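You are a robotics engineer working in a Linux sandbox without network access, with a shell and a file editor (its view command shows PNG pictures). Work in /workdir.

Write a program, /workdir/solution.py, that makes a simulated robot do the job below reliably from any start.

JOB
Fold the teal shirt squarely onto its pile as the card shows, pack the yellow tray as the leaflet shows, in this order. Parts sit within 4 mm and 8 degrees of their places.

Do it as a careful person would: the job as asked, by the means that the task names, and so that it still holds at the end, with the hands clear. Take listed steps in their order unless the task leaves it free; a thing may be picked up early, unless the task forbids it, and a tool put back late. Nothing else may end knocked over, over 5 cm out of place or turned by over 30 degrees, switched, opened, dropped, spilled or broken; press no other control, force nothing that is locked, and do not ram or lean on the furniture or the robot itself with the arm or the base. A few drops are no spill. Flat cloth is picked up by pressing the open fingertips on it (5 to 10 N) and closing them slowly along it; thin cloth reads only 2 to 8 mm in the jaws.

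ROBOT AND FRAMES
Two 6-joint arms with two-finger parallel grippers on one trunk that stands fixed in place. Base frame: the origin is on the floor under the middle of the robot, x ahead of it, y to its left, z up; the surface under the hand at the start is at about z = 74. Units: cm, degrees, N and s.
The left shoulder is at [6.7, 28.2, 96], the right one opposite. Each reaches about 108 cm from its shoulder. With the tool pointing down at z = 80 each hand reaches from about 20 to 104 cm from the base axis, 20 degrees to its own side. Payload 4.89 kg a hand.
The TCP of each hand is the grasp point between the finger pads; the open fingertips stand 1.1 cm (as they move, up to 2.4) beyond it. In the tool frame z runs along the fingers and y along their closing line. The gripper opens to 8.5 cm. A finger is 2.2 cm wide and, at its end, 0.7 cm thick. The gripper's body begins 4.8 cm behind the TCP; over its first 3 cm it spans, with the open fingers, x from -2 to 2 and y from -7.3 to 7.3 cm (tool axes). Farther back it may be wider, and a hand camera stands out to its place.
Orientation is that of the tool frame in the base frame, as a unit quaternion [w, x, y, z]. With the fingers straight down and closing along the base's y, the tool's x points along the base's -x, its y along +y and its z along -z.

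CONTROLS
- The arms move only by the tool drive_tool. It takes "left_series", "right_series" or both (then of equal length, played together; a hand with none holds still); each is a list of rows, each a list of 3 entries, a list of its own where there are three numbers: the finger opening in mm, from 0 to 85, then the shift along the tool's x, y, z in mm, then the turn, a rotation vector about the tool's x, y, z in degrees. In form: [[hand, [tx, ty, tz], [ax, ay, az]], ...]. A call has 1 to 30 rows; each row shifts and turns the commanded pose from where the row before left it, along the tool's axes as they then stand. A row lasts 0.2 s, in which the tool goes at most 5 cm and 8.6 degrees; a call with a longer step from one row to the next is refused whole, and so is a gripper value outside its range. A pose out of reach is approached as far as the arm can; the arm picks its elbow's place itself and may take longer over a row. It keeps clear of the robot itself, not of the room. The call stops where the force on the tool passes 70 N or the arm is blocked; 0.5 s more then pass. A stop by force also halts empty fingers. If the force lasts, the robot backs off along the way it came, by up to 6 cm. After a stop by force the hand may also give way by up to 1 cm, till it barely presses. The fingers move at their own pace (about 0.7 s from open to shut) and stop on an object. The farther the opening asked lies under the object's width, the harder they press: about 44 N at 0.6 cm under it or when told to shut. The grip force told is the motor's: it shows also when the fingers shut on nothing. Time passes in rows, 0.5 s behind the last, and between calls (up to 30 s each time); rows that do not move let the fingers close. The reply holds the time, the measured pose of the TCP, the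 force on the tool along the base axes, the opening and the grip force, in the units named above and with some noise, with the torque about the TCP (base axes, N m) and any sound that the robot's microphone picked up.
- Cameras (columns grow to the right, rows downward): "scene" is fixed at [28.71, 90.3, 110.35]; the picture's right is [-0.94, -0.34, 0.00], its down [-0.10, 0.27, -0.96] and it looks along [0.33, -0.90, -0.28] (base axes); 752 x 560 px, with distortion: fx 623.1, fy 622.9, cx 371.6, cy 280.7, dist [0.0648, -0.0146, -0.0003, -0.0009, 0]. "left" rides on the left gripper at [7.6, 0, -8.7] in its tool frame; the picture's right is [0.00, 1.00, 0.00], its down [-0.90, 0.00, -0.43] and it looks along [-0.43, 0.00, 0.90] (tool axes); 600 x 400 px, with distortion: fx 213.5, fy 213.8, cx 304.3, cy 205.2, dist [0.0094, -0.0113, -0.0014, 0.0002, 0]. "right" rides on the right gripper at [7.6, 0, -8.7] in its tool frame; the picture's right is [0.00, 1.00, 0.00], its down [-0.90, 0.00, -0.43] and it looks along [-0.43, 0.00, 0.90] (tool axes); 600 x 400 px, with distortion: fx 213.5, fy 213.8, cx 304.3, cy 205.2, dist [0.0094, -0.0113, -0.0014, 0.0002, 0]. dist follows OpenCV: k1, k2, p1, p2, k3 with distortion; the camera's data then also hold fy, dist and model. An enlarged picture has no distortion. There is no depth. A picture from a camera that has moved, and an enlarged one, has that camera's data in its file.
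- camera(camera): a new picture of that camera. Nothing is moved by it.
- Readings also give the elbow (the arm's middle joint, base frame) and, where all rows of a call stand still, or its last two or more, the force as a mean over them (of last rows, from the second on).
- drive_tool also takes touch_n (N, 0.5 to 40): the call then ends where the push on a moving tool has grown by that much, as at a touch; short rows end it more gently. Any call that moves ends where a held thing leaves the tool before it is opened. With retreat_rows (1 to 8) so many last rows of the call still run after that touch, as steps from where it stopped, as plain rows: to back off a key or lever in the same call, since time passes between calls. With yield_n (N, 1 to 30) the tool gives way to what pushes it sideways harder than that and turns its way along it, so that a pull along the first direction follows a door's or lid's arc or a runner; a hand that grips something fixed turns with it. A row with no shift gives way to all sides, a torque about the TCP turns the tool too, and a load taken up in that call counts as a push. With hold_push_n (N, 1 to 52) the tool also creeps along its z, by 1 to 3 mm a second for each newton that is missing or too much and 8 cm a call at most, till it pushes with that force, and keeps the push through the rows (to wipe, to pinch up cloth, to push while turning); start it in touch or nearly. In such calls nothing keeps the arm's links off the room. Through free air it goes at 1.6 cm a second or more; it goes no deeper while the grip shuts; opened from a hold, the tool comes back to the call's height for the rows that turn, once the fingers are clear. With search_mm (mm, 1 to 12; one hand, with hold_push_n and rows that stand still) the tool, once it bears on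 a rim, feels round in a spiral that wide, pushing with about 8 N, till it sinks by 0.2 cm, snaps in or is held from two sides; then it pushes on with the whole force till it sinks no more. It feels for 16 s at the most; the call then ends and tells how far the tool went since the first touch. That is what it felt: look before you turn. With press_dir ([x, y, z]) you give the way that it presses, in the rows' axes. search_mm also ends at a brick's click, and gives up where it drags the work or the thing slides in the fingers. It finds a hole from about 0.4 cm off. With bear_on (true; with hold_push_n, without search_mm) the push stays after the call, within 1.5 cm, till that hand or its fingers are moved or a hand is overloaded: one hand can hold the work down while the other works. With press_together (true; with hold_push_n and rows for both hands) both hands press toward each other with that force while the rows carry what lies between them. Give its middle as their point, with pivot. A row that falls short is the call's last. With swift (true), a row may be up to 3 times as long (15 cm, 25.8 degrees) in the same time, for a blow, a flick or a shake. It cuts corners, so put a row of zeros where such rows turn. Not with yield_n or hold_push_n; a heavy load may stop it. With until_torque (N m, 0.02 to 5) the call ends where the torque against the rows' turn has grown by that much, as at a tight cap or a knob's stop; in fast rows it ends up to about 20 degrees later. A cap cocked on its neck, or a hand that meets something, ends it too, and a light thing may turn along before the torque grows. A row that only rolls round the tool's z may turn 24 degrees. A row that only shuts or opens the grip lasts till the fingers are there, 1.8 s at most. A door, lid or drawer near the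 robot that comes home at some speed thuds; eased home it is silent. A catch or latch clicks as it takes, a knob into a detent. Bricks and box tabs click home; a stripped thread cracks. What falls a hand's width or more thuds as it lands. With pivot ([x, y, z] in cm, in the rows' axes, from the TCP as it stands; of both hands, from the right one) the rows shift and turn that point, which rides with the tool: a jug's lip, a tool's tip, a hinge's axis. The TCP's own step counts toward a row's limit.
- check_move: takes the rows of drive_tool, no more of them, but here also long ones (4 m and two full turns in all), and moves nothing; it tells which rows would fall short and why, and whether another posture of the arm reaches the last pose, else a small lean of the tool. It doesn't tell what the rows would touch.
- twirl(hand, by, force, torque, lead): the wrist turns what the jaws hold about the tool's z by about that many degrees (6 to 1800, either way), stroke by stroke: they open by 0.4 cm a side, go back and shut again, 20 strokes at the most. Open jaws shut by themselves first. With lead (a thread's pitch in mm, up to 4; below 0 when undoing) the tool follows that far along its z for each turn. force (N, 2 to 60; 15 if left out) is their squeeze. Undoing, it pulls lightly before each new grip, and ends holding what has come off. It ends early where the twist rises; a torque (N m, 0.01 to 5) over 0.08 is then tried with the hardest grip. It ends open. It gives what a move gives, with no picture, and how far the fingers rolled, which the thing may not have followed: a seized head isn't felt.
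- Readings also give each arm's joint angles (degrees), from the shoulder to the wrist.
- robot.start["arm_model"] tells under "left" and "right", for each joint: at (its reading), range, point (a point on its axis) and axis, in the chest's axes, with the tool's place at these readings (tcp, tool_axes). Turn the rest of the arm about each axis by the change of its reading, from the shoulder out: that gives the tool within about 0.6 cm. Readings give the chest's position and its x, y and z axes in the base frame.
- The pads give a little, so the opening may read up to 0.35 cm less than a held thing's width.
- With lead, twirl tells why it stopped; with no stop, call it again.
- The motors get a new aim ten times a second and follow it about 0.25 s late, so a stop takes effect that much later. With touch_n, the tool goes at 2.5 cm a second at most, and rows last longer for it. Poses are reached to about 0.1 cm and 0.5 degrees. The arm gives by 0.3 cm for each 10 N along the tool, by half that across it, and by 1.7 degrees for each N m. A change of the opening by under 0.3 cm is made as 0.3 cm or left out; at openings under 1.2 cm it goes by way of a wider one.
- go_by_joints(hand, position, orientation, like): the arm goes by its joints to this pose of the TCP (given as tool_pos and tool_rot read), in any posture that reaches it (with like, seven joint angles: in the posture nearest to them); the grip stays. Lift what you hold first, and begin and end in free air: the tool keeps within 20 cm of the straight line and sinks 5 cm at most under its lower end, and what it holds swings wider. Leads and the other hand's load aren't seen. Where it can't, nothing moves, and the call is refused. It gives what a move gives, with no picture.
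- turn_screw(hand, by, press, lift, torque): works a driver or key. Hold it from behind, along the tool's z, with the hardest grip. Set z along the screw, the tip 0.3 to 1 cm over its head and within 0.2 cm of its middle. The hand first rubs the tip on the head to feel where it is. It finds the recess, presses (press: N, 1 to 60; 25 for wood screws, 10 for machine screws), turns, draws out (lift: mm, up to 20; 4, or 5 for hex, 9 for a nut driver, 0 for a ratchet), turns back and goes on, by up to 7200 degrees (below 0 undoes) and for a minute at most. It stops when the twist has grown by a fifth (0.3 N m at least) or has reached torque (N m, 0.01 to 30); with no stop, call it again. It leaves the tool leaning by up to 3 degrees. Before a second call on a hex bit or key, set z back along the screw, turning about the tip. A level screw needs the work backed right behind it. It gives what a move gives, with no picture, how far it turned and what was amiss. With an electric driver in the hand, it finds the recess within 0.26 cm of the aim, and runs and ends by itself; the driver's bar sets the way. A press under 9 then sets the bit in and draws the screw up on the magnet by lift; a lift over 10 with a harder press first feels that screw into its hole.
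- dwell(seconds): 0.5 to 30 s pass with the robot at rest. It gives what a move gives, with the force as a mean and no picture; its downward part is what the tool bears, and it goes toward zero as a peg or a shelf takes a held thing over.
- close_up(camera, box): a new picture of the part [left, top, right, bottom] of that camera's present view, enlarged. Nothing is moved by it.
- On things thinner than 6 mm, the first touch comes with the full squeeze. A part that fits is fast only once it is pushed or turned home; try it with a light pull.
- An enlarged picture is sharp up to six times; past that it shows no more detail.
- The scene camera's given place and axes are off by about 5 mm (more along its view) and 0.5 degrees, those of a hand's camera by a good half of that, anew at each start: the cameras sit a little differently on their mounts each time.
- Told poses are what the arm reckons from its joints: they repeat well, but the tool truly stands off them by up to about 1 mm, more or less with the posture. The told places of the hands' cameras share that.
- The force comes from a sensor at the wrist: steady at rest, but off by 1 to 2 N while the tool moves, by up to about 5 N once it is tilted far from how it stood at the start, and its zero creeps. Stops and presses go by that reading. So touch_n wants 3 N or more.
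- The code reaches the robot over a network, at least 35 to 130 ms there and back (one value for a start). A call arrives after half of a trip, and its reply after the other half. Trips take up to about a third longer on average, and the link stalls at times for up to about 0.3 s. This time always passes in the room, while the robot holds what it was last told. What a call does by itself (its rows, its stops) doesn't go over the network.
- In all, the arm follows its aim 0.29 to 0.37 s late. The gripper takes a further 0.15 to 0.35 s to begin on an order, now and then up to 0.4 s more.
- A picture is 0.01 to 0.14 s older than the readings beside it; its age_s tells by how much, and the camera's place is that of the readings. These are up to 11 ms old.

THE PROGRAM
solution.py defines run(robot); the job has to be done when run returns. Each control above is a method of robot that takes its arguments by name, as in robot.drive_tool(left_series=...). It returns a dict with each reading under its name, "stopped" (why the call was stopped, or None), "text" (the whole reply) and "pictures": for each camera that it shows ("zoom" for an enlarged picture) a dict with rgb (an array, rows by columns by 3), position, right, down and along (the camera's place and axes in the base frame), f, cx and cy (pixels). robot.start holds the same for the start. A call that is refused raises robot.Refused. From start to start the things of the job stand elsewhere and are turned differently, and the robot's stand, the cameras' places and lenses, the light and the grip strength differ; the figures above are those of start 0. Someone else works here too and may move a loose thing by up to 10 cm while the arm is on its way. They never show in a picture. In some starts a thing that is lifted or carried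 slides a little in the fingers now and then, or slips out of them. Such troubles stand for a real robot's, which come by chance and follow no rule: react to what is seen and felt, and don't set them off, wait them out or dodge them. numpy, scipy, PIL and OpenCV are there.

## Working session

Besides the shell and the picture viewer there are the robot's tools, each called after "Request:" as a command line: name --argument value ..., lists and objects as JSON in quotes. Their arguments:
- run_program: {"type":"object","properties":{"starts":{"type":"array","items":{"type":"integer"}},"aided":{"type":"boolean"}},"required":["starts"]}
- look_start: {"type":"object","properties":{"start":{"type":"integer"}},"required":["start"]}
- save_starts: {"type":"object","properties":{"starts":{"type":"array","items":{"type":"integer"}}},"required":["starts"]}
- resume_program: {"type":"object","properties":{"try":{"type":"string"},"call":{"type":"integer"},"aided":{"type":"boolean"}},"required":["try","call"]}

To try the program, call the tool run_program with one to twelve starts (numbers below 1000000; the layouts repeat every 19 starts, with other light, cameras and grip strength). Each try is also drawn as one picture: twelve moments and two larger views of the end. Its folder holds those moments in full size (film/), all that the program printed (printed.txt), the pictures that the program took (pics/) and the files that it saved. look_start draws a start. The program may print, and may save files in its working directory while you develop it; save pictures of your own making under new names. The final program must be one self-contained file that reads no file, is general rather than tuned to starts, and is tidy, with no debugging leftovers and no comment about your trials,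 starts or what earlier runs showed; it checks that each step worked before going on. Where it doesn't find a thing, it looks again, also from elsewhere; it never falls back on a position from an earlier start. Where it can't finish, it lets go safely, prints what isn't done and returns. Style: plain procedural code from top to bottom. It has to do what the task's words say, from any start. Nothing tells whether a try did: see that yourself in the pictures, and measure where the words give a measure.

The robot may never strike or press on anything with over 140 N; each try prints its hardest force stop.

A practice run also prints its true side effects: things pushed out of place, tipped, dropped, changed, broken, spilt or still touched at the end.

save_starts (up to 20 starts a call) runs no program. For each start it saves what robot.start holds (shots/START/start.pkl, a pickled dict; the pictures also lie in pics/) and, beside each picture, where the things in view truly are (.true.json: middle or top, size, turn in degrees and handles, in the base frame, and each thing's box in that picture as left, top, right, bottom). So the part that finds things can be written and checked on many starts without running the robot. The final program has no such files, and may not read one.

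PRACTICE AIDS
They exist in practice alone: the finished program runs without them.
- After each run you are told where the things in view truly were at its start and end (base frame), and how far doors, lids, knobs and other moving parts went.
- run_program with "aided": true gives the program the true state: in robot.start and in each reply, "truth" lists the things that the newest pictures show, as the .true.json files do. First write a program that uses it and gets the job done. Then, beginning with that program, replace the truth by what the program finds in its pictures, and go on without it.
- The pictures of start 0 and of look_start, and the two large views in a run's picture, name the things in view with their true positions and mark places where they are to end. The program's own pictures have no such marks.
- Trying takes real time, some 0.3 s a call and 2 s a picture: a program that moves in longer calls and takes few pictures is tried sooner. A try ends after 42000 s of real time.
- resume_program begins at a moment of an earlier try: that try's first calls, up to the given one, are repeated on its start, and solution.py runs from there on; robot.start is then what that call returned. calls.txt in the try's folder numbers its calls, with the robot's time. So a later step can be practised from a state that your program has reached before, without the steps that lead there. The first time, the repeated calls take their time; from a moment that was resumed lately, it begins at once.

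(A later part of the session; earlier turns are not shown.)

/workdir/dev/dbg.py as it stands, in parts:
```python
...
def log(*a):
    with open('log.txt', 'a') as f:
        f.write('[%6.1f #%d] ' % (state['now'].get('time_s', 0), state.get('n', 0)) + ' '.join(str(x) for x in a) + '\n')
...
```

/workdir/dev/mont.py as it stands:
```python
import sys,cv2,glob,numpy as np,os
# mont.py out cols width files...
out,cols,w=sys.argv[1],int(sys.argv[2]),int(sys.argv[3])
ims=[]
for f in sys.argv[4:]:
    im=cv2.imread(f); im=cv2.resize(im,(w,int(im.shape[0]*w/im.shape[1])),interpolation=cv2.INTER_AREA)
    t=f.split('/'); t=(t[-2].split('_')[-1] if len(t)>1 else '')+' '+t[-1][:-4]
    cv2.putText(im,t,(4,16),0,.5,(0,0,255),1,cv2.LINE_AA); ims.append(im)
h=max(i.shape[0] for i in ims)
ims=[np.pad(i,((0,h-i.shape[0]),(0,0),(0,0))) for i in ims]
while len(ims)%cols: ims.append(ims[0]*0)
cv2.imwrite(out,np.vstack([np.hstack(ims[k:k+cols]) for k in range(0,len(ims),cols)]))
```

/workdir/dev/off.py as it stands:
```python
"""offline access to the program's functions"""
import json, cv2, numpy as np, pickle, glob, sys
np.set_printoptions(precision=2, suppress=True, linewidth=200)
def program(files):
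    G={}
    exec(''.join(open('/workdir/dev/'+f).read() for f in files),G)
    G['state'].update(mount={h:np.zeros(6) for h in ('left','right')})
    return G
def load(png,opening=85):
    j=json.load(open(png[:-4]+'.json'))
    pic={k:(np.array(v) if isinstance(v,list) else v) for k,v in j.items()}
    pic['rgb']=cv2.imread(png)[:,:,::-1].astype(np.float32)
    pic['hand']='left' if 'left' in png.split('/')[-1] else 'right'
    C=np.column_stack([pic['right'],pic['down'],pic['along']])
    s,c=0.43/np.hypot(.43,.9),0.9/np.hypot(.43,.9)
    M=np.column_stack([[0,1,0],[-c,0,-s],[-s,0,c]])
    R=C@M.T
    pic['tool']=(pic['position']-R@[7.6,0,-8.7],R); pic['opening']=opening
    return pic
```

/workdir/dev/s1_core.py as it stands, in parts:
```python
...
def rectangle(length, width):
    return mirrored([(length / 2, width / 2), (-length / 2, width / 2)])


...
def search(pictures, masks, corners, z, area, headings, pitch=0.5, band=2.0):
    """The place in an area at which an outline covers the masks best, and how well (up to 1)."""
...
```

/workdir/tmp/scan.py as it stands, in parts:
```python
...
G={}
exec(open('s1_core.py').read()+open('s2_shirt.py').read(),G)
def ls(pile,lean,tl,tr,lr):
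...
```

Request:
run_program --starts '[0,4,5,10,11,13,17,6]'

```text
start 0: the program ran to its end; ended at 182 s after 72 calls; force stops 0; side effects: none; picture: runs/011_start0/film.png
truly, at the start (base frame, cm): teal sports shirt middle [62.4, -15.0, 74.2], its own corners (two of the hem, then the upper outer ends) [[39.2, -31.7, 74.2], [39.3, 1.6, 74.2], [73.9, 10.2, 74.3], [73.9, -40.3, 74.3]], the middle of its top edge [82.7, -15.0, 74.2], 100% lying open; sports tray middle [47.6, 21.1, 74.6], turned -91.0 degrees; sock roll middle [68.7, 17.0, 75.7], turned 85.0 degrees; wristband middle [74.2, 30.7, 75.6], turned 71.0 degrees; pin tin middle [63.1, 26.2, 75.3], turned -34.0 degrees; swim cap box middle [63.9, 42.2, 75.3], turned 37.0 degrees; lace packet middle [82.4, -56.7, 75.2], turned 41.0 degrees; whistle box middle [74.0, -67.8, 75.3], turned -21.0 degrees; tray leaflet middle [95.1, 19.0, 87.3], turned -91.0 degrees
truly, at the end (base frame, cm): teal sports shirt middle [49.0, -59.0, 79.5], its own corners (two of the hem, then the upper outer ends) [[55.3, -55.4, 78.3], [57.2, -63.2, 78.9], [54.3, -54.0, 79.9], [54.1, -62.3, 79.5]], the middle of its top edge [60.7, -54.5, 78.3], 29% lying open; sports tray middle [47.6, 21.1, 74.6], turned -91.0 degrees; sock roll middle [68.7, 17.0, 75.7], turned 85.0 degrees; wristband middle [74.2, 30.7, 75.6], turned 71.0 degrees; pin tin middle [63.1, 26.2, 75.3], turned -34.0 degrees; swim cap box middle [63.9, 42.2, 75.3], turned 37.0 degrees; lace packet middle [82.4, -56.7, 75.2], turned 41.0 degrees; whistle box middle [74.0, -67.8, 75.3], turned -21.0 degrees; folded sports shirt middle [52.4, -58.4, 77.1], turned -77.0 degrees; folded sports shirt middle [52.2, -57.8,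 75.0], turned -78.0 degrees

start 4: the program ran to its end; ended at 183 s after 72 calls; force stops 0; side effects: none; picture: runs/011_start4/film.png
truly, at the start (base frame, cm): teal sports shirt middle [77.4, -15.0, 74.2], its own corners (two of the hem, then the upper outer ends) [[54.2, -31.7, 74.2], [54.3, 1.6, 74.2], [88.9, 10.2, 74.3], [88.9, -40.3, 74.3]], the middle of its top edge [97.7, -15.0, 74.2], 100% lying open; sports tray middle [66.7, 33.1, 74.6], turned 151.0 degrees; sock roll middle [78.5, 14.3, 75.7], turned -150.0 degrees; wristband middle [85.3, 36.4, 75.6], turned 157.0 degrees; pin tin middle [61.5, 11.7, 75.3], turned -104.0 degrees; swim cap box middle [88.3, 23.1, 75.3], turned 15.0 degrees; lace packet middle [92.2, -67.6, 75.2], turned 42.0 degrees; whistle box middle [87.9, -46.1, 75.3], turned -138.0 degrees
truly, at the end (base frame, cm): teal sports shirt middle [63.3, -54.1, 79.5], its own corners (two of the hem, then the upper outer ends) [[70.1, -51.3, 78.3], [70.3, -60.6, 78.3], [69.1, -49.5, 80.2], [67.7, -57.1, 78.7]], the middle of its top edge [75.5, -53.2, 78.3], 29% lying open; sports tray middle [66.7, 33.1, 74.6], turned 151.0 degrees; sock roll middle [78.5, 14.3, 75.7], turned -150.0 degrees; wristband middle [85.3, 36.4, 75.6], turned 157.0 degrees; pin tin middle [61.5, 11.7, 75.3], turned -104.0 degrees; swim cap box middle [88.3, 23.1, 75.3], turned 15.0 degrees; lace packet middle [92.2, -67.6, 75.2], turned 42.0 degrees; whistle box middle [87.9, -46.1, 75.3], turned -138.0 degrees; folded sports shirt middle [66.3, -54.2, 77.1], turned -87.0 degrees; folded sports shirt middle [66.2, -53.7, 75.0], turned -86.0 degrees

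start 5: the program ran to its end; ended at 194 s after 72 calls; force stops 0; side effects: none; picture: runs/011_start5/film.png
truly, at the start (base frame, cm): teal sports shirt middle [82.4, -15.0, 74.2], its own corners (two of the hem, then the upper outer ends) [[59.2, -31.7, 74.2], [59.3, 1.6, 74.2], [93.9, 10.2, 74.3], [93.9, -40.3, 74.3]], the middle of its top edge [102.7, -15.0, 74.2], 100% lying open; sports tray middle [67.2, 20.6, 74.6], turned -98.0 degrees; sock roll middle [83.8, 41.2, 75.7], turned -29.0 degrees; wristband middle [95.2, 29.1, 75.6], turned -161.0 degrees; pin tin middle [89.1, 14.2, 75.3], turned 31.0 degrees; swim cap box middle [86.5, 24.7, 75.3], turned -16.0 degrees; lace packet middle [94.3, -49.1, 75.2], turned 137.0 degrees; whistle box middle [100.0, -40.6, 75.3], turned -150.0 degrees; folded sports shirt middle [71.6, -51.7, 77.1], turned -95.0 degrees; folded sports shirt middle [71.5, -51.8, 75.0], turned -97.0 degrees; folding card middle [115.4, -29.0, 87.3], turned -90.0 degrees
truly, at the end (base frame, cm): teal sports shirt middle [67.8, -51.1, 79.5], its own corners (two of the hem, then the upper outer ends) [[76.5, -48.5, 79.0], [73.7, -56.6, 78.5], [72.7, -47.8, 79.4], [71.3, -54.8, 79.5]], the middle of its top edge [80.2, -52.1, 78.3], 29% lying open; sports tray middle [67.2, 20.6, 74.6], turned -98.0 degrees; sock roll middle [83.8, 41.2, 75.7], turned -29.0 degrees; wristband middle [95.2, 29.1, 75.6], turned -161.0 degrees; pin tin middle [89.1, 14.2, 75.3], turned 31.0 degrees; swim cap box middle [86.5, 24.7, 75.3], turned -16.0 degrees; lace packet middle [94.3, -49.1, 75.2], turned 137.0 degrees; whistle box middle [100.0, -40.6, 75.3], turned -150.0 degrees; folded sports shirt middle [70.9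, -51.8, 77.1], turned -95.0 degrees; folded sports shirt middle [70.8, -52.0, 75.0], turned -96.0 degrees

start 10: the program ran to its end; ended at 181 s after 70 calls; force stops 0; side effects: none; picture: runs/011_start10/film.png
truly, at the start (base frame, cm): teal sports shirt middle [82.4, -5.0, 74.2], its own corners (two of the hem, then the upper outer ends) [[59.2, -21.7, 74.2], [59.3, 11.6, 74.2], [93.9, 20.2, 74.3], [93.9, -30.3, 74.3]], the middle of its top edge [102.7, -5.0, 74.2], 100% lying open; sports tray middle [68.6, 31.2, 74.6], turned -100.0 degrees; sock roll middle [83.7, 22.3, 75.7], turned -83.0 degrees; wristband middle [95.9, 41.2, 75.6], turned -166.0 degrees; pin tin middle [85.5, 45.3, 75.3], turned -91.0 degrees; swim cap box middle [95.9, 30.7, 75.3], turned -67.0 degrees; lace packet middle [98.0, -40.7, 75.2], turned 120.0 degrees; whistle box middle [99.9, -55.8, 75.3], turned -79.0 degrees; folded sports shirt middle [74.9, -44.2, 77.1], turned -109.0 degrees; folded sports shirt middle [74.8, -43.6, 75.0], turned -112.0 degrees
truly, at the end (base frame, cm): teal sports shirt middle [71.4, -42.4, 79.5], its own corners (two of the hem, then the upper outer ends) [[80.0, -43.8, 79.0], [76.9, -50.9, 78.7], [77.9, -39.6, 80.5], [74.8, -46.0, 78.6]], the middle of its top edge [82.6, -45.9, 78.3], 29% lying open; sports tray middle [68.6, 31.2, 74.6], turned -100.0 degrees; sock roll middle [83.7, 22.3, 75.7], turned -83.0 degrees; wristband middle [95.9, 41.2, 75.6], turned -166.0 degrees; pin tin middle [85.5, 45.3, 75.3], turned -91.0 degrees; swim cap box middle [95.9, 30.7, 75.3], turned -67.0 degrees; lace packet middle [98.0, -40.7, 75.2], turned 120.0 degrees; whistle box middle [99.9, -55.8, 75.3], turned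 -79.0 degrees; folded sports shirt middle [74.3, -43.5, 77.1], turned -109.0 degrees; folded sports shirt middle [74.3, -43.4, 75.0], turned -109.0 degrees

start 11: the program ran to its end; ended at 156 s after 62 calls; force stops 0; side effects: none; picture: runs/011_start11/film.png
truly, at the start (base frame, cm): teal sports shirt middle [75.2, 6.5, 74.2], its own corners (two of the hem, then the upper outer ends) [[52.2, -10.3, 74.2], [52.0, 23.0, 74.2], [86.5, 31.8, 74.3], [86.9, -18.7, 74.3]], the middle of its top edge [95.5, 6.6, 74.2], 100% lying open; sports tray middle [68.6, 38.2, 74.6], turned -99.0 degrees; sock roll middle [82.4, 61.1, 75.7], turned -179.0 degrees; wristband middle [91.5, 48.1, 75.6], turned -102.0 degrees; pin tin middle [71.4, 59.9, 75.3], turned 84.0 degrees; swim cap box middle [88.4, 37.4, 75.3], turned 81.0 degrees; lace packet middle [83.4, -32.4, 75.2], turned -110.0 degrees; whistle box middle [86.0, -43.6, 75.3], turned 72.0 degrees; folded sports shirt middle [65.5, -27.4, 77.1], turned -91.0 degrees; folded sports shirt middle [65.3, -27.3, 75.0], turned -94.0 degrees
truly, at the end (base frame, cm): teal sports shirt middle [62.7, -27.2, 79.5], its own corners (two of the hem, then the upper outer ends) [[69.4, -23.1, 78.3], [69.1, -31.1, 79.6], [69.4, -23.9, 79.8], [67.2, -31.0, 80.0]], the middle of its top edge [75.2, -27.0, 78.3], 29% lying open; sports tray middle [68.6, 38.2, 74.6], turned -99.0 degrees; sock roll middle [82.4, 61.1, 75.7], turned -179.0 degrees; wristband middle [91.5, 48.1, 75.6], turned -102.0 degrees; pin tin middle [71.4, 59.9, 75.3], turned 84.0 degrees; swim cap box middle [89.4, 36.9, 75.3], turned 73.0 degrees; lace packet middle [83.4, -32.4, 75.2], turned -110.0 degrees; whistle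 box middle [86.0, -43.6, 75.3], turned 72.0 degrees; folded sports shirt middle [65.5, -27.4, 77.1], turned -91.0 degrees; folded sports shirt middle [65.3, -27.3, 75.0], turned -94.0 degrees

start 13: the program ran to its end; ended at 58 s after 30 calls; force stops 1, the hardest at 91 N; side effects: none; picture: runs/011_start13/film.png
truly, at the start (base frame, cm): teal sports shirt middle [62.4, 0.0, 74.2], its own corners (two of the hem, then the upper outer ends) [[39.3, -16.7, 74.2], [39.3, 16.6, 74.2], [73.9, 25.2, 74.3], [73.9, -25.2, 74.3]], the middle of its top edge [82.7, 0.0, 74.2], 100% lying open; sports tray middle [47.8, 47.7, 74.6], turned 58.0 degrees; sock roll middle [62.4, 29.2, 75.7], turned -65.0 degrees; wristband middle [73.1, 55.7, 75.6], turned -174.0 degrees; pin tin middle [67.0, 41.6, 75.3], turned 131.0 degrees; swim cap box middle [76.7, 36.3, 75.3], turned 7.0 degrees; lace packet middle [72.7, -31.3, 75.2], turned 68.0 degrees; whistle box middle [83.0, -41.5, 75.3], turned 21.0 degrees; folded sports shirt middle [53.9, -36.3, 77.1], turned -68.0 degrees; folded sports shirt middle [53.6, -36.0, 75.0], turned -70.0 degrees; folding card middle [95.4, -14.0, 87.3], turned -90.0 degrees
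truly, at the end (base frame, cm): teal sports shirt middle [62.3, -3.1, 74.4], its own corners (two of the hem, then the upper outer ends) [[39.2, -16.3, 74.2], [39.4, 1.9, 75.9], [73.5, -6.1, 75.3], [73.9, -24.9, 74.2]], the middle of its top edge [82.5, 0.4, 74.2], 78% lying open; sports tray middle [47.8, 47.7, 74.6], turned 58.0 degrees; sock roll middle [62.4, 29.2, 75.7], turned -65.0 degrees; wristband middle [73.1, 55.7, 75.6], turned -174.0 degrees; pin tin middle [67.0, 41.6, 75.3], turned 131.0 degrees; swim cap box middle [76.7, 36.3, 75.3], turned 7.0 degrees; lace packet middle [72.7, -31.3, 75.2], turned 68.0 degrees; whistle box middle [83.0, -41.5, 75.3], turned 21.0 degrees; folded sports shirt middle [53.9, -36.3, 77.1], turned -68.0 degrees; folded sports shirt middle [53.6, -36.0, 75.0], turned -70.0 degrees; folding card middle [95.4, -14.0, 87.3], turned -90.0 degrees
EXC RuntimeError('the right hand did not arrive (stopped in row 3 (right hand): the force on the tool passed its limit at 91 N (the readings are from after the stop); the commanded pose is now the measure

start 17: the program ran to its end; ended at 180 s after 72 calls; force stops 0; side effects: none; picture: runs/011_start17/film.png
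truly, at the start (base frame, cm): teal sports shirt middle [79.7, -9.3, 74.2], its own corners (two of the hem, then the upper outer ends) [[57.0, -26.5, 74.2], [56.2, 6.8, 74.2], [90.5, 16.2, 74.3], [91.8, -34.3, 74.3]], the middle of its top edge [100.0, -8.8, 74.2], 100% lying open; sports tray middle [68.3, 40.0, 74.6], turned 147.0 degrees; sock roll middle [77.5, 14.1, 75.7], turned -70.0 degrees; wristband middle [88.2, 47.0, 75.6], turned -159.0 degrees; pin tin middle [87.0, 36.9, 75.3], turned -91.0 degrees; swim cap box middle [93.1, 23.7, 75.3], turned -61.0 degrees; lace packet middle [103.9, -57.3, 75.2], turned 37.0 degrees; whistle box middle [98.3, -43.3, 75.3], turned -121.0 degrees; folded sports shirt middle [71.6, -52.3, 77.1], turned -82.0 degrees; folded sports shirt middle [71.6, -51.4, 75.0], turned -84.0 degrees
truly, at the end (base frame, cm): teal sports shirt middle [67.2, -51.9, 79.4], its own corners (two of the hem, then the upper outer ends) [[75.2, -48.8, 78.9], [75.5, -55.5, 79.0], [71.7, -47.1, 80.1], [72.5, -55.0, 79.5]], the middle of its top edge [79.4, -51.0, 78.3], 29% lying open; sports tray middle [68.3, 40.0, 74.6], turned 147.0 degrees; sock roll middle [77.5, 14.1, 75.7], turned -70.0 degrees; wristband middle [88.2, 47.0, 75.6], turned -159.0 degrees; pin tin middle [87.0, 36.9, 75.3], turned -91.0 degrees; swim cap box middle [93.1, 23.7, 75.3], turned -61.0 degrees; lace packet middle [103.9, -57.3, 75.2], turned 37.0 degrees; whistle box middle [98.3, -43.3, 75.3], turned -121.0 degrees; folded sports shirt middle [71.2, -51.9, 77.1], turned -86.0 degrees; folded sports shirt middle [71.2, -51.5, 75.0], turned -86.0 degrees

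start 6: the program ran to its end; ended at 160 s after 60 calls; force stops 0; side effects: none; picture: runs/011_start6/film.png
truly, at the start (base frame, cm): teal sports shirt middle [77.4, 5.0, 74.2], its own corners (two of the hem, then the upper outer ends) [[54.2, -11.7, 74.2], [54.3, 21.6, 74.2], [88.9, 30.2, 74.3], [88.9, -20.3, 74.3]], the middle of its top edge [97.7, 5.0, 74.2], 100% lying open; sports tray middle [65.2, 51.7, 74.6], turned 103.0 degrees; sock roll middle [87.5, 37.8, 75.7], turned -2.0 degrees; wristband middle [82.1, 53.6, 75.6], turned 107.0 degrees; pin tin middle [58.2, 24.8, 75.3], turned -48.0 degrees; swim cap box middle [92.1, 52.4, 75.3], turned -91.0 degrees; lace packet middle [92.9, -23.8, 75.2], turned -160.0 degrees; whistle box middle [87.4, -35.5, 75.3], turned 149.0 degrees; folded sports shirt middle [69.1, -32.1, 77.1], turned -94.0 degrees; folded sports shirt middle [68.9, -32.2, 75.0], turned -96.0 degrees
truly, at the end (base frame, cm): teal sports shirt middle [66.7, -31.9, 79.5], its own corners (two of the hem, then the upper outer ends) [[74.5, -27.5, 78.3], [72.9, -38.0, 79.2], [73.1, -27.7, 80.7], [71.6, -35.1, 78.8]], the middle of its top edge [78.7, -32.2, 78.3], 30% lying open; sports tray middle [65.2, 51.7, 74.6], turned 103.0 degrees; sock roll middle [87.5, 37.8, 75.7], turned -2.0 degrees; wristband middle [82.1, 53.6, 75.6], turned 107.0 degrees; pin tin middle [58.9, 23.2, 75.9], turned -88.0 degrees; swim cap box middle [92.1, 52.4, 75.3], turned -91.0 degrees; lace packet middle [92.9, -23.8, 75.2], turned -160.0 degrees; whistle box middle [87.4, -35.5, 75.3], turned 149.0 degrees; folded sports shirt middle [69.1, -32.1, 77.1], turned -94.0 degrees; folded sports shirt middle [68.9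, -32.2, 75.0], turned -96.0 degrees
```

```bash
cd /workdir; ls runs/011_start0 runs/011_start0/pics; cat runs/011_start0/log.txt | cut -c1-220; echo; tail -22 runs/011_start13/log.txt | cut -c1-300
```

```text
runs/011_start0:
calls.txt
film
film.png
log.txt
pics
printed.txt
solution.py

runs/011_start0/pics:
000_left.json
000_left.png
000_right.json
000_right.png
000_scene.json
000_scene.png
003_left.json
003_left.png
006_left.json
006_left.png
010_right.json
010_right.png
012_right.json
012_right.png
015_right.json
015_right.png
017_right.json
017_right.png
020_right.json
020_right.png
022_right.json
022_right.png
024_right.json
024_right.png
037_right.json
037_right.png
050_right.json
050_right.png
063_right.json
063_right.png
070_right.json
070_right.png
072_right.json
072_right.png
090_right.json
090_right.png
096_right.json
096_right.png
[   3.3 #3] picture {'camera': 'left'}
[   5.2 #5] picture {'camera': 'left'}
[  10.5 #8] picture {'camera': 'right'}
[  14.0 #10] picture {'camera': 'right'}
[  14.0 #10] < search ([ 62.5 -15.    0. ], 0.83) open 85.3 85.3 cpu 0.1
[  17.9 #12] picture {'camera': 'right'}
[  20.9 #14] picture {'camera': 'right'}
[  23.8 #16] picture {'camera': 'right'}
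[  23.8 #16] < fit ([ 62.44 -15.09   0.03], 0.96) open 85.3 85.3 cpu 0.1
[  23.8 #16] < find_shirt [ 62.44 -15.09   0.03] open 85.3 85.3 cpu 0.2
[  26.9 #18] picture {'camera': 'right'}
[  26.9 #18] < search ([ 51.96 -58.59  12.  ], 0.83) open 85.3 85.3 cpu 0.0
[  28.2 #20] picture {'camera': 'right'}
[  28.2 #20] < fit ([ 52.13 -58.61  11.72], 1.00) open 85.3 85.3 cpu 0.0
[  28.2 #20] < find_pile [ 52.13 -58.61  11.72] open 85.3 85.3 cpu 0.1
[  30.5 #21] > fold_side ([ 62.44 -15.09   0.03], 1)
[  38.0 #24] < pinch True open 2.5 2.9 cpu 0.0
[  53.4 #27] < fold_side None open 85.3 85.0 cpu 0.1
[  55.5 #29] picture {'camera': 'right'}
[  55.5 #29] < fit ([ 62.36 -14.65   0.3 ], 0.98) open 85.3 85.0 cpu 0.0
[  55.5 #29] < cloth_edge -0.67 open 85.3 85.0 cpu 0.0
[  55.5 #29] < cloth_edge -0.67 open 85.3 85.0 cpu 0.0
[  55.5 #29] < check_sides ([ 62.36 -14.65   0.3 ], {1: (8.43, 8.43)}) open 85.3 85.0 cpu 0.0
[  57.9 #30] > fold_side ([ 62.36 -14.65   0.3 ], -1)
[  66.8 #33] < pinch True open 3.6 2.9 cpu 0.0
[  81.0 #36] < fold_side None open 85.0 85.3 cpu 0.1
[  84.0 #38] picture {'camera': 'right'}
[  84.0 #38] < fit ([ 62.22 -15.12  -0.39], 1.00) open 85.0 85.3 cpu 0.0
[  84.0 #38] < cloth_edge -0.45 open 85.0 85.3 cpu 0.0
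[  84.0 #38] < cloth_edge -0.43 open 85.0 85.3 cpu 0.0
[  84.0 #38] < cloth_edge -0.40 open 85.0 85.3 cpu 0.0
[  84.0 #38] < cloth_edge -0.71 open 85.0 85.3 cpu 0.0
[  84.0 #38] < check_sides ([ 62.22 -15.12  -0.39], {1: (8.65, 8.67), -1: (8.70, 8.39)}) open 85.0 85.3 cpu 0.0
[  87.2 #39] > fold_hem ([ 62.22 -15.12  -0.39], -0.02)
[  96.4 #42] < pinch True open 4.3 3.2 cpu 0.0
[ 112.5 #45] < fold_hem [ 52.62 -15.05  -0.39] open 85.0 85.0 cpu 0.2
[ 114.5 #47] picture {'camera': 'right'}
[ 114.5 #47] < search ([ 52.13 -58.61  12.  ], 0.83) open 85.0 85.0 cpu 0.0
[ 114.5 #47] < fit ([ 52.12 -58.58  11.59], 0.99) open 85.0 85.0 cpu 0.0
[ 114.5 #47] < find_pile [ 52.12 -58.58  11.59] open 85.0 85.0 cpu 0.1
[ 114.5 #47] > slide_pile ([ 52.12 -58.58  11.59], 3.00)
[ 121.8 #50] < slide_pile None open 85.0 85.0 cpu 0.0
[ 124.5 #52] picture {'camera': 'right'}
[ 124.5 #52] < search ([ 51.62 -55.58  12.  ], 0.82) open 85.0 85.0 cpu 0.0
[ 124.5 #52] < fit ([ 51.76 -55.7   13.65], 0.92) open 85.0 85.0 cpu 0.0
[ 124.5 #52] < find_pile [ 51.76 -55.7   13.65] open 85.0 85.0 cpu 0.1
[ 128.2 #54] picture {'camera': 'right'}
[ 128.2 #54] < cloth_edge -0.80 open 85.0 85.0 cpu 0.0
[ 128.2 #54] < cloth_edge -0.14 open 85.0 85.0 cpu 0.0
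[ 128.2 #54] < cloth_edge -0.31 open 85.0 85.0 cpu 0.0
[ 128.2 #54] < cloth_edge -0.81 open 85.0 85.0 cpu 0.0
[ 128.2 #54] < cloth_edge -0.72 open 85.0 85.0 cpu 0.0
[ 128.2 #54] < cloth_edge -0.28 open 85.0 85.0 cpu 0.0
[ 128.2 #54] < cloth_edge -0.01 open 85.0 85.0 cpu 0.0
[ 128.2 #54] < cloth_edge -0.03 open 85.0 85.0 cpu 0.0
[ 128.2 #54] < cloth_edge -0.30 open 85.0 85.0 cpu 0.0
[ 128.2 #54] < measure_packet ([ 53.21 -15.6    2.58], 17.20, 22.50) open 85.0 85.0 cpu 0.0
[ 128.2 #54] > take_packet ([ 53.21 -15.6    2.58])
[ 137.5 #57] < pinch True open 85.0 6.5 cpu 0.0
[ 150.6 #61] < pinch True open 7.6 6.1 cpu 0.1
[ 150.6 #61] < take_packet None open 7.6 6.1 cpu 0.2
[ 150.6 #61] > turn_over ([ 53.21 -15.6    2.58], [ 51.76 -55.7   13.65])
[ 168.5 #65] < turn_over True open 85.3 24.1 cpu 0.2
[ 171.2 #67] picture {'camera': 'right'}
[ 171.2 #67] > slide_pile ([ 51.76 -55.7   13.65], -2.88)
[ 178.8 #70] < slide_pile None open 85.3 85.3 cpu 0.0
[ 182.2 #72] picture {'camera': 'right'}
[ 182.2 #72] mount {'left': array([0., 0., 0., 0., 0., 0.]), 'right': array([ 0.02,  0.12,  0.44,  0.25,  0.06, -0.05])}

    ~~~~~~~~^^
  File "solution.py", line 632, in do_shirt
    fold_side(shirt, -1)
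    ~~~~~~~~~^^^^^^^^^^^
  File "solution.py", line 687, in g
    r = f(*a, **k)
  File "solution.py", line 460, in fold_side
    take_edges(grabs)
    ~~~~~~~~~~^^^^^^^
  File "solution.py", line 420, in take_edges
    if pinch({hand: grab[:3] + (grab[3] + extra,) for hand, grab in grabs.items()}):
       ~~~~~^^^^^^^^^^^^^^^^^^^^^^^^^^^^^^^^^^^^^^^^^^^^^^^^^^^^^^^^^^^^^^^^^^^^^^^
  File "solution.py", line 687, in g
    r = f(*a, **k)
  File "solution.py", line 402, in pinch
    move(approach)
    ~~~~^^^^^^^^^^
  File "solution.py", line 121, in move
    raise RuntimeError(f'the {hand} hand did not arrive ({reply["stopped"] or "out of reach"})')
RuntimeError: the right hand did not arrive (stopped in row 3 (right hand): the force on the tool passed its limit at 91 N (the readings are from after the stop); the commanded pose is now the measured one)

[  57.8 #30] mount {'left': array([0., 0., 0., 0., 0., 0.]), 'right': array([ 0.01,  0.5 ,  0.92, -0.06,  0.65, -0.31])}
```

```bash
cd /workdir; fs=""; for n in 0 4 5 10 11 17 6; do fs="$fs $(ls runs/011_start$n/pics/*right.png | tail -1)"; done; python3 dev/mont.py tmp/m.png 3 600 $fs
```

```text
(no output)
```

View /workdir/tmp/m.png

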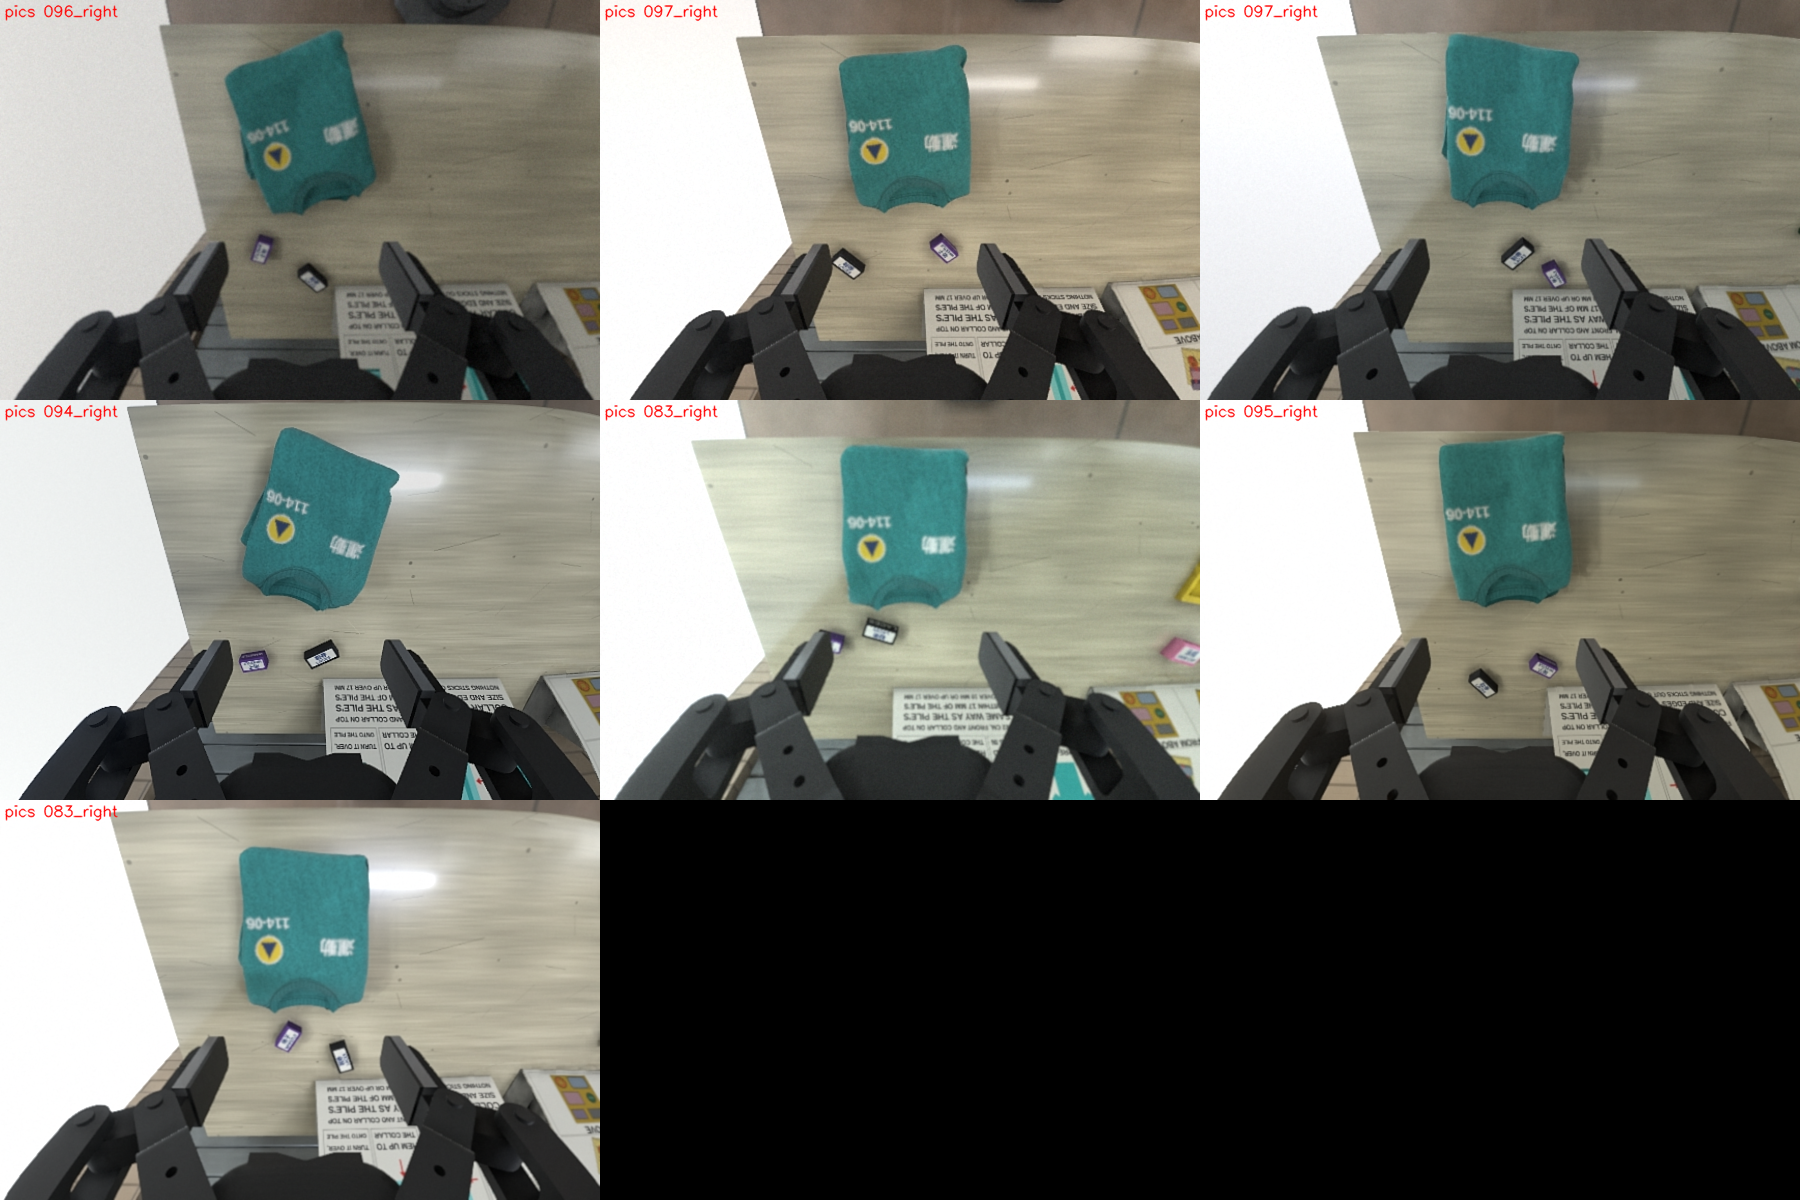

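View /workdir/runs/011_start4/film.png

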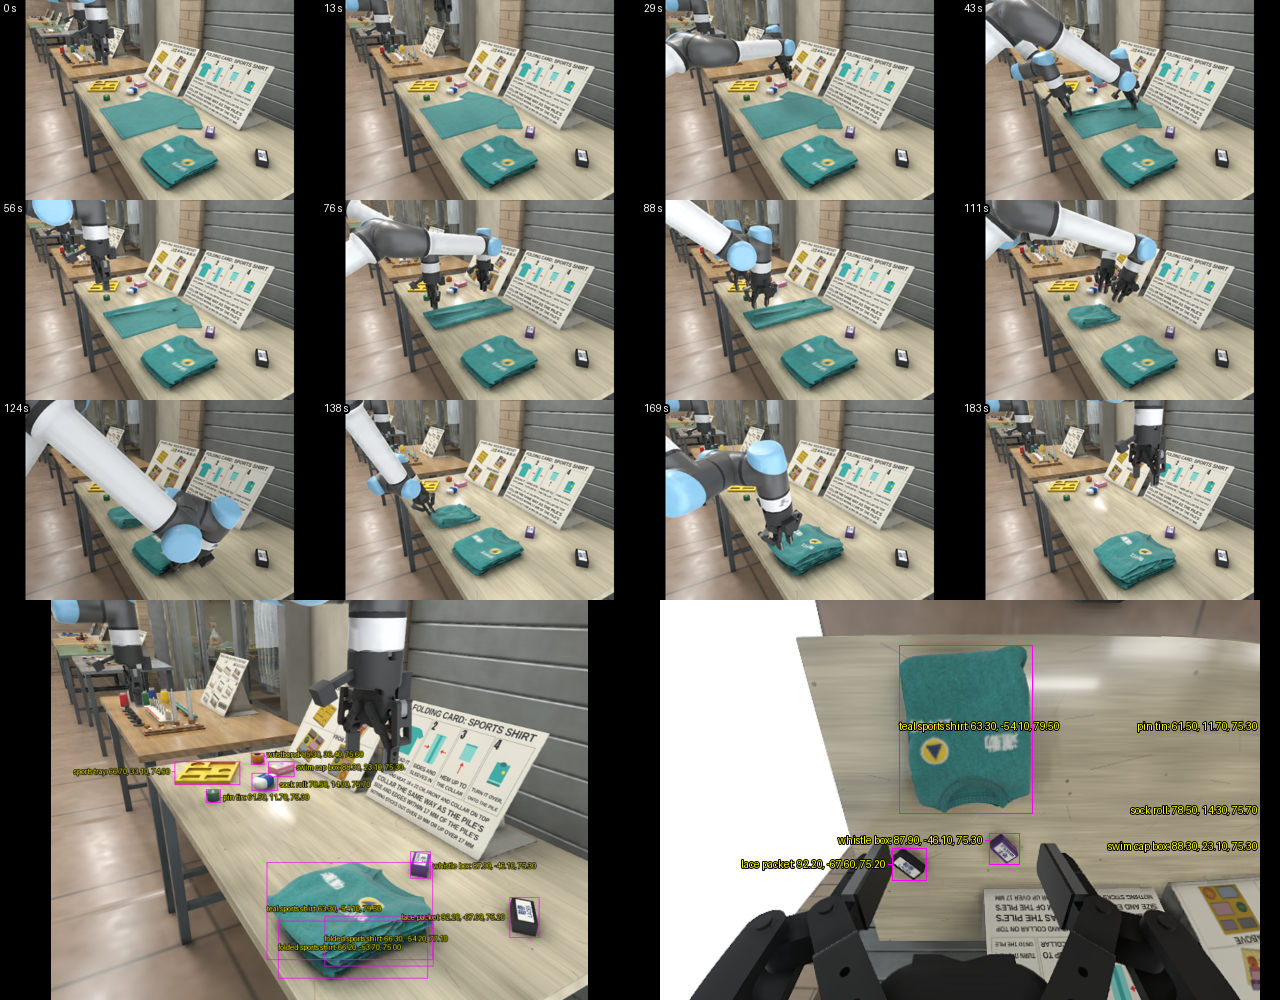

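```bash
cd /workdir; cat > dev/rect.py <<'EOF'
"""rect.py out run:start:x,y,yaw[:index] ... rectified views of the pile with the true outline"""
import sys,re; sys.path.insert(0,'/workdir/dev')
from off import *
G=program(['s1_core.py','s2_shirt.py'])
def mount_of(d):
    t=open(d+'/log.txt').read(); m=re.findall(r"mount \{'left': array\(\[(.*?)\]\), 'right': array\(\[(.*?)\]\)",t)[-1]
    return {h:np.array([float(x) for x in v.split(',')]) for h,v in zip(('left','right'),m)}
def view(png,place,z,half=16,pitch=0.07,box=(11.45,9.45)):
    pic=load(png); pts=G['grid'](place,half,half,z,pitch)
    im=np.nan_to_num(G['sample'](pic,pic['rgb'],pts))[::-1,::-1,::-1].astype(np.uint8).copy()
    im=np.clip(im*1.3,0,255).astype(np.uint8)
    n=im.shape[0]; px=lambda u,v:(int(round(n-1-(v+half)/pitch)),int(round(n-1-(u+half)/pitch)))
    if box:
        cv2.rectangle(im,px(*box),px(-box[0],-box[1]),(0,0,255),1)
        for k in range(-15,16): cv2.line(im,px(k,half),px(k,half-.4),(0,0,0),1); cv2.line(im,px(-half,k),px(-half+.4,k),(0,0,0),1)
    return im
def tile(ims,cols):
    while len(ims)%cols: ims.append(ims[0]*0)
    return np.vstack([np.hstack(ims[k:k+cols]) for k in range(0,len(ims),cols)])
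if __name__=='__main__':
    ims=[]
    for a in sys.argv[2:]:
        run,st,pl,*i=a.split(':'); d=f'/workdir/runs/{run}_start{st}'
        G['state']['mount']=mount_of(d); x,y,yaw=map(float,pl.split(','))
        png=sorted(glob.glob(d+'/pics/*right.png'))[int(i[0]) if i else -1]
        im=view(png,(x,y,yaw+90),79.3); cv2.putText(im,st,(4,16),0,.6,(0,0,255),1); ims.append(im)
    cv2.imwrite(sys.argv[1],tile(ims,4))
EOF
python3 dev/rect.py tmp/m.png 011:0:52.4,-58.4,-77 011:4:66.3,-54.2,-87 011:5:70.9,-51.8,-95 011:10:74.3,-43.5,-109 011:11:65.5,-27.4,-91 011:17:71.2,-51.9,-86 011:6:69.1,-32.1,-94 011:6:69.1,-32.1,-94:-3; grep -h "measure_packet\|check_sides.*-1:\|> turn_over" runs/011_*/log.txt | cut -c1-140
```

```text
[  84.0 #38] < check_sides ([ 62.22 -15.12  -0.39], {1: (8.65, 8.67), -1: (8.70, 8.39)}) open 85.0 85.3 cpu 0.0
[ 128.2 #54] < measure_packet ([ 53.21 -15.6    2.58], 17.20, 22.50) open 85.0 85.0 cpu 0.0
[ 150.6 #61] > turn_over ([ 53.21 -15.6    2.58], [ 51.76 -55.7   13.65])
[  80.3 #36] < check_sides ([82.23 -5.64 -0.07], {1: (9.36, 8.74), -1: (7.77, 8.47)}) open 85.1 85.1 cpu 0.0
[ 127.4 #52] < measure_packet ([60.54 -6.05 -0.21], 17.10, 22.21) open 85.1 85.1 cpu 0.0
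[ 148.0 #59] > turn_over ([60.54 -6.05 -0.21], [ 74.99 -33.43 -19.48])
[  80.3 #38] < check_sides ([75.02  6.22  0.75], {1: (8.82, 8.93), -1: (8.50, 8.26)}) open 85.1 84.8 cpu 0.0
[ 113.4 #49] < measure_packet ([53.82  5.73  3.48], 17.35, 22.82) open 85.1 85.1 cpu 0.0
[ 135.7 #56] > turn_over ([53.82  5.73  3.48], [ 65.17 -27.28  -1.48])
[  84.7 #38] < check_sides ([79.44 -9.74  0.86], {1: (9.13, 8.70), -1: (8.34, 8.43)}) open 84.7 85.3 cpu 0.0
[ 128.3 #54] < measure_packet ([ 57.54 -10.2   -0.24], 17.15, 22.49) open 85.3 84.7 cpu 0.0
[ 148.4 #61] > turn_over ([ 57.54 -10.2   -0.24], [ 70.9  -44.48   7.42])
[  82.2 #38] < check_sides ([ 77.39 -15.13   0.44], {1: (9.17, 8.52), -1: (8.31, 8.48)}) open 85.2 85.2 cpu 0.0
[ 130.4 #54] < measure_packet ([ 55.69 -15.81   0.99], 17.31, 22.43) open 85.2 85.2 cpu 0.0
[ 150.9 #61] > turn_over ([ 55.69 -15.81   0.99], [ 65.94 -47.72   6.58])
[  88.0 #38] < check_sides ([ 82.13 -14.87   1.77], {1: (9.09, 8.35), -1: (8.56, 8.58)}) open 85.1 85.1 cpu 0.0
[ 139.6 #54] < measure_packet ([ 60.04 -16.1    2.46], 17.78, 22.60) open 85.1 85.1 cpu 0.0
[ 160.8 #61] > turn_over ([ 60.04 -16.1    2.46], [ 71.06 -41.68  -3.11])
[  84.9 #36] < check_sides ([76.88  4.19  0.15], {1: (8.81, 8.96), -1: (8.33, 7.97)}) open 85.1 85.1 cpu 0.0
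[ 119.1 #47] < measure_packet ([54.96  3.17  3.54], 17.21, 22.50) open 85.1 85.1 cpu 0.0
[ 139.6 #54] > turn_over ([54.96  3.17  3.54], [ 68.59 -32.13  -3.9 ])
```

View /workdir/tmp/m.png

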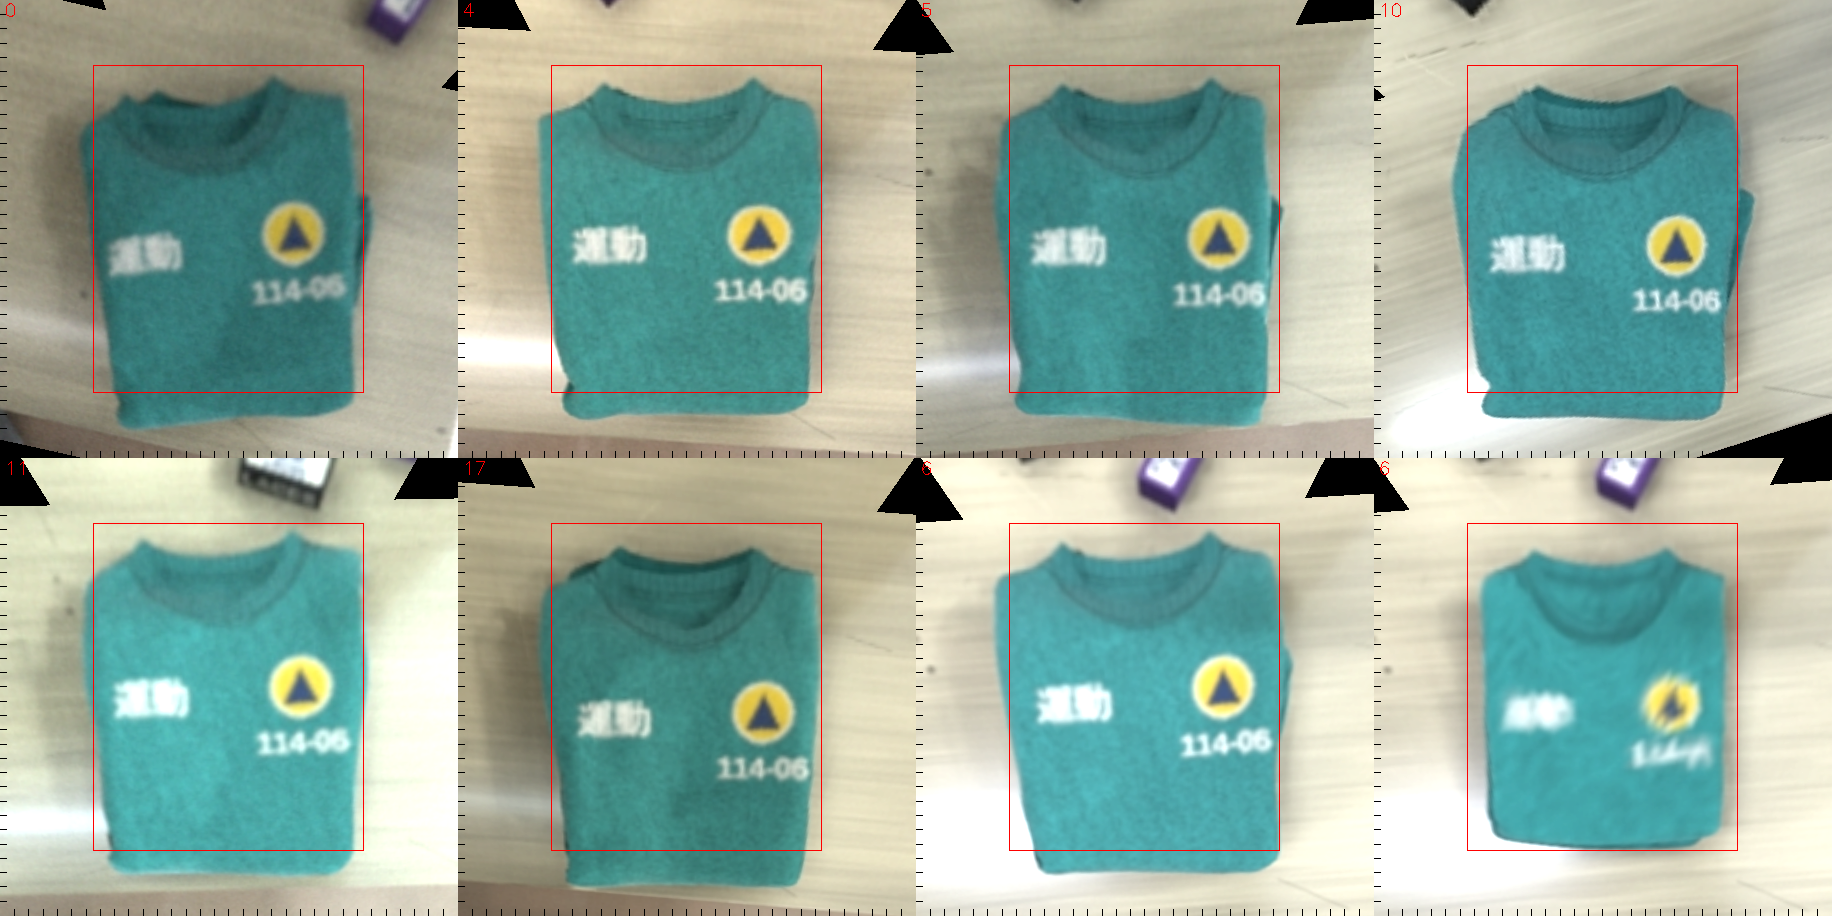

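```bash
cd /workdir; cat > dev/rect2.py <<'EOF'
"""rect2.py out run starts... : packet before the flip and strip before the hem fold"""
import sys,re; sys.path.insert(0,'/workdir/dev')
from rect import *
def pic_before(d,pattern):
    L=open(d+'/log.txt').read().split('\n'); k=max(i for i,l in enumerate(L) if re.search(pattern,l))
    idx=sum('picture' in l for l in L[:k])-1
    files=[f for f in sorted(glob.glob(d+'/pics/*.png')) if '/000_' not in f]
    return files[idx],np.array([float(x) for x in re.search(r'\(\[(.*?)\]',L[k]).group(1).split()])
if __name__=='__main__':
    ims=[]
    for st in sys.argv[3:]:
        d=f'/workdir/runs/{sys.argv[2]}_start{st}'; G['state']['mount']=mount_of(d)
        png,pl=pic_before(d,'< measure_packet'); c=G['point'](pl,11.2,0)
        im=view(png,(c[0],c[1],pl[2]),75.3,box=(11.2,9)); cv2.putText(im,st,(4,16),0,.6,(0,0,255),1); ims.append(im)
    cv2.imwrite(sys.argv[1],tile(ims,4))
    ims=[]
    for st in sys.argv[3:]:
        d=f'/workdir/runs/{sys.argv[2]}_start{st}'; G['state']['mount']=mount_of(d)
        png,pl=pic_before(d,'< check_sides')
        im=view(png,pl,74.6,half=26,pitch=.08,box=(23.2,9))[:,160:-160].copy(); cv2.putText(im,st,(4,16),0,.6,(0,0,255),1); ims.append(im)
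    cv2.imwrite(sys.argv[1].replace('.png','2.png'),tile(ims,len(ims)))
EOF
python3 dev/rect2.py tmp/m.png 011 0 4 5 10 11 17 6; python3 -c "
import cv2;a=cv2.imread('/workdir/tmp/m.png');b=cv2.imread('/workdir/tmp/m2.png');b=cv2.resize(b,(a.shape[1],int(b.shape[0]*a.shape[1]/b.shape[1])),interpolation=cv2.INTER_AREA);import numpy as np;cv2.imwrite('/workdir/tmp/m.png',np.vstack([a,b]))"
```

```text
(no output)
```

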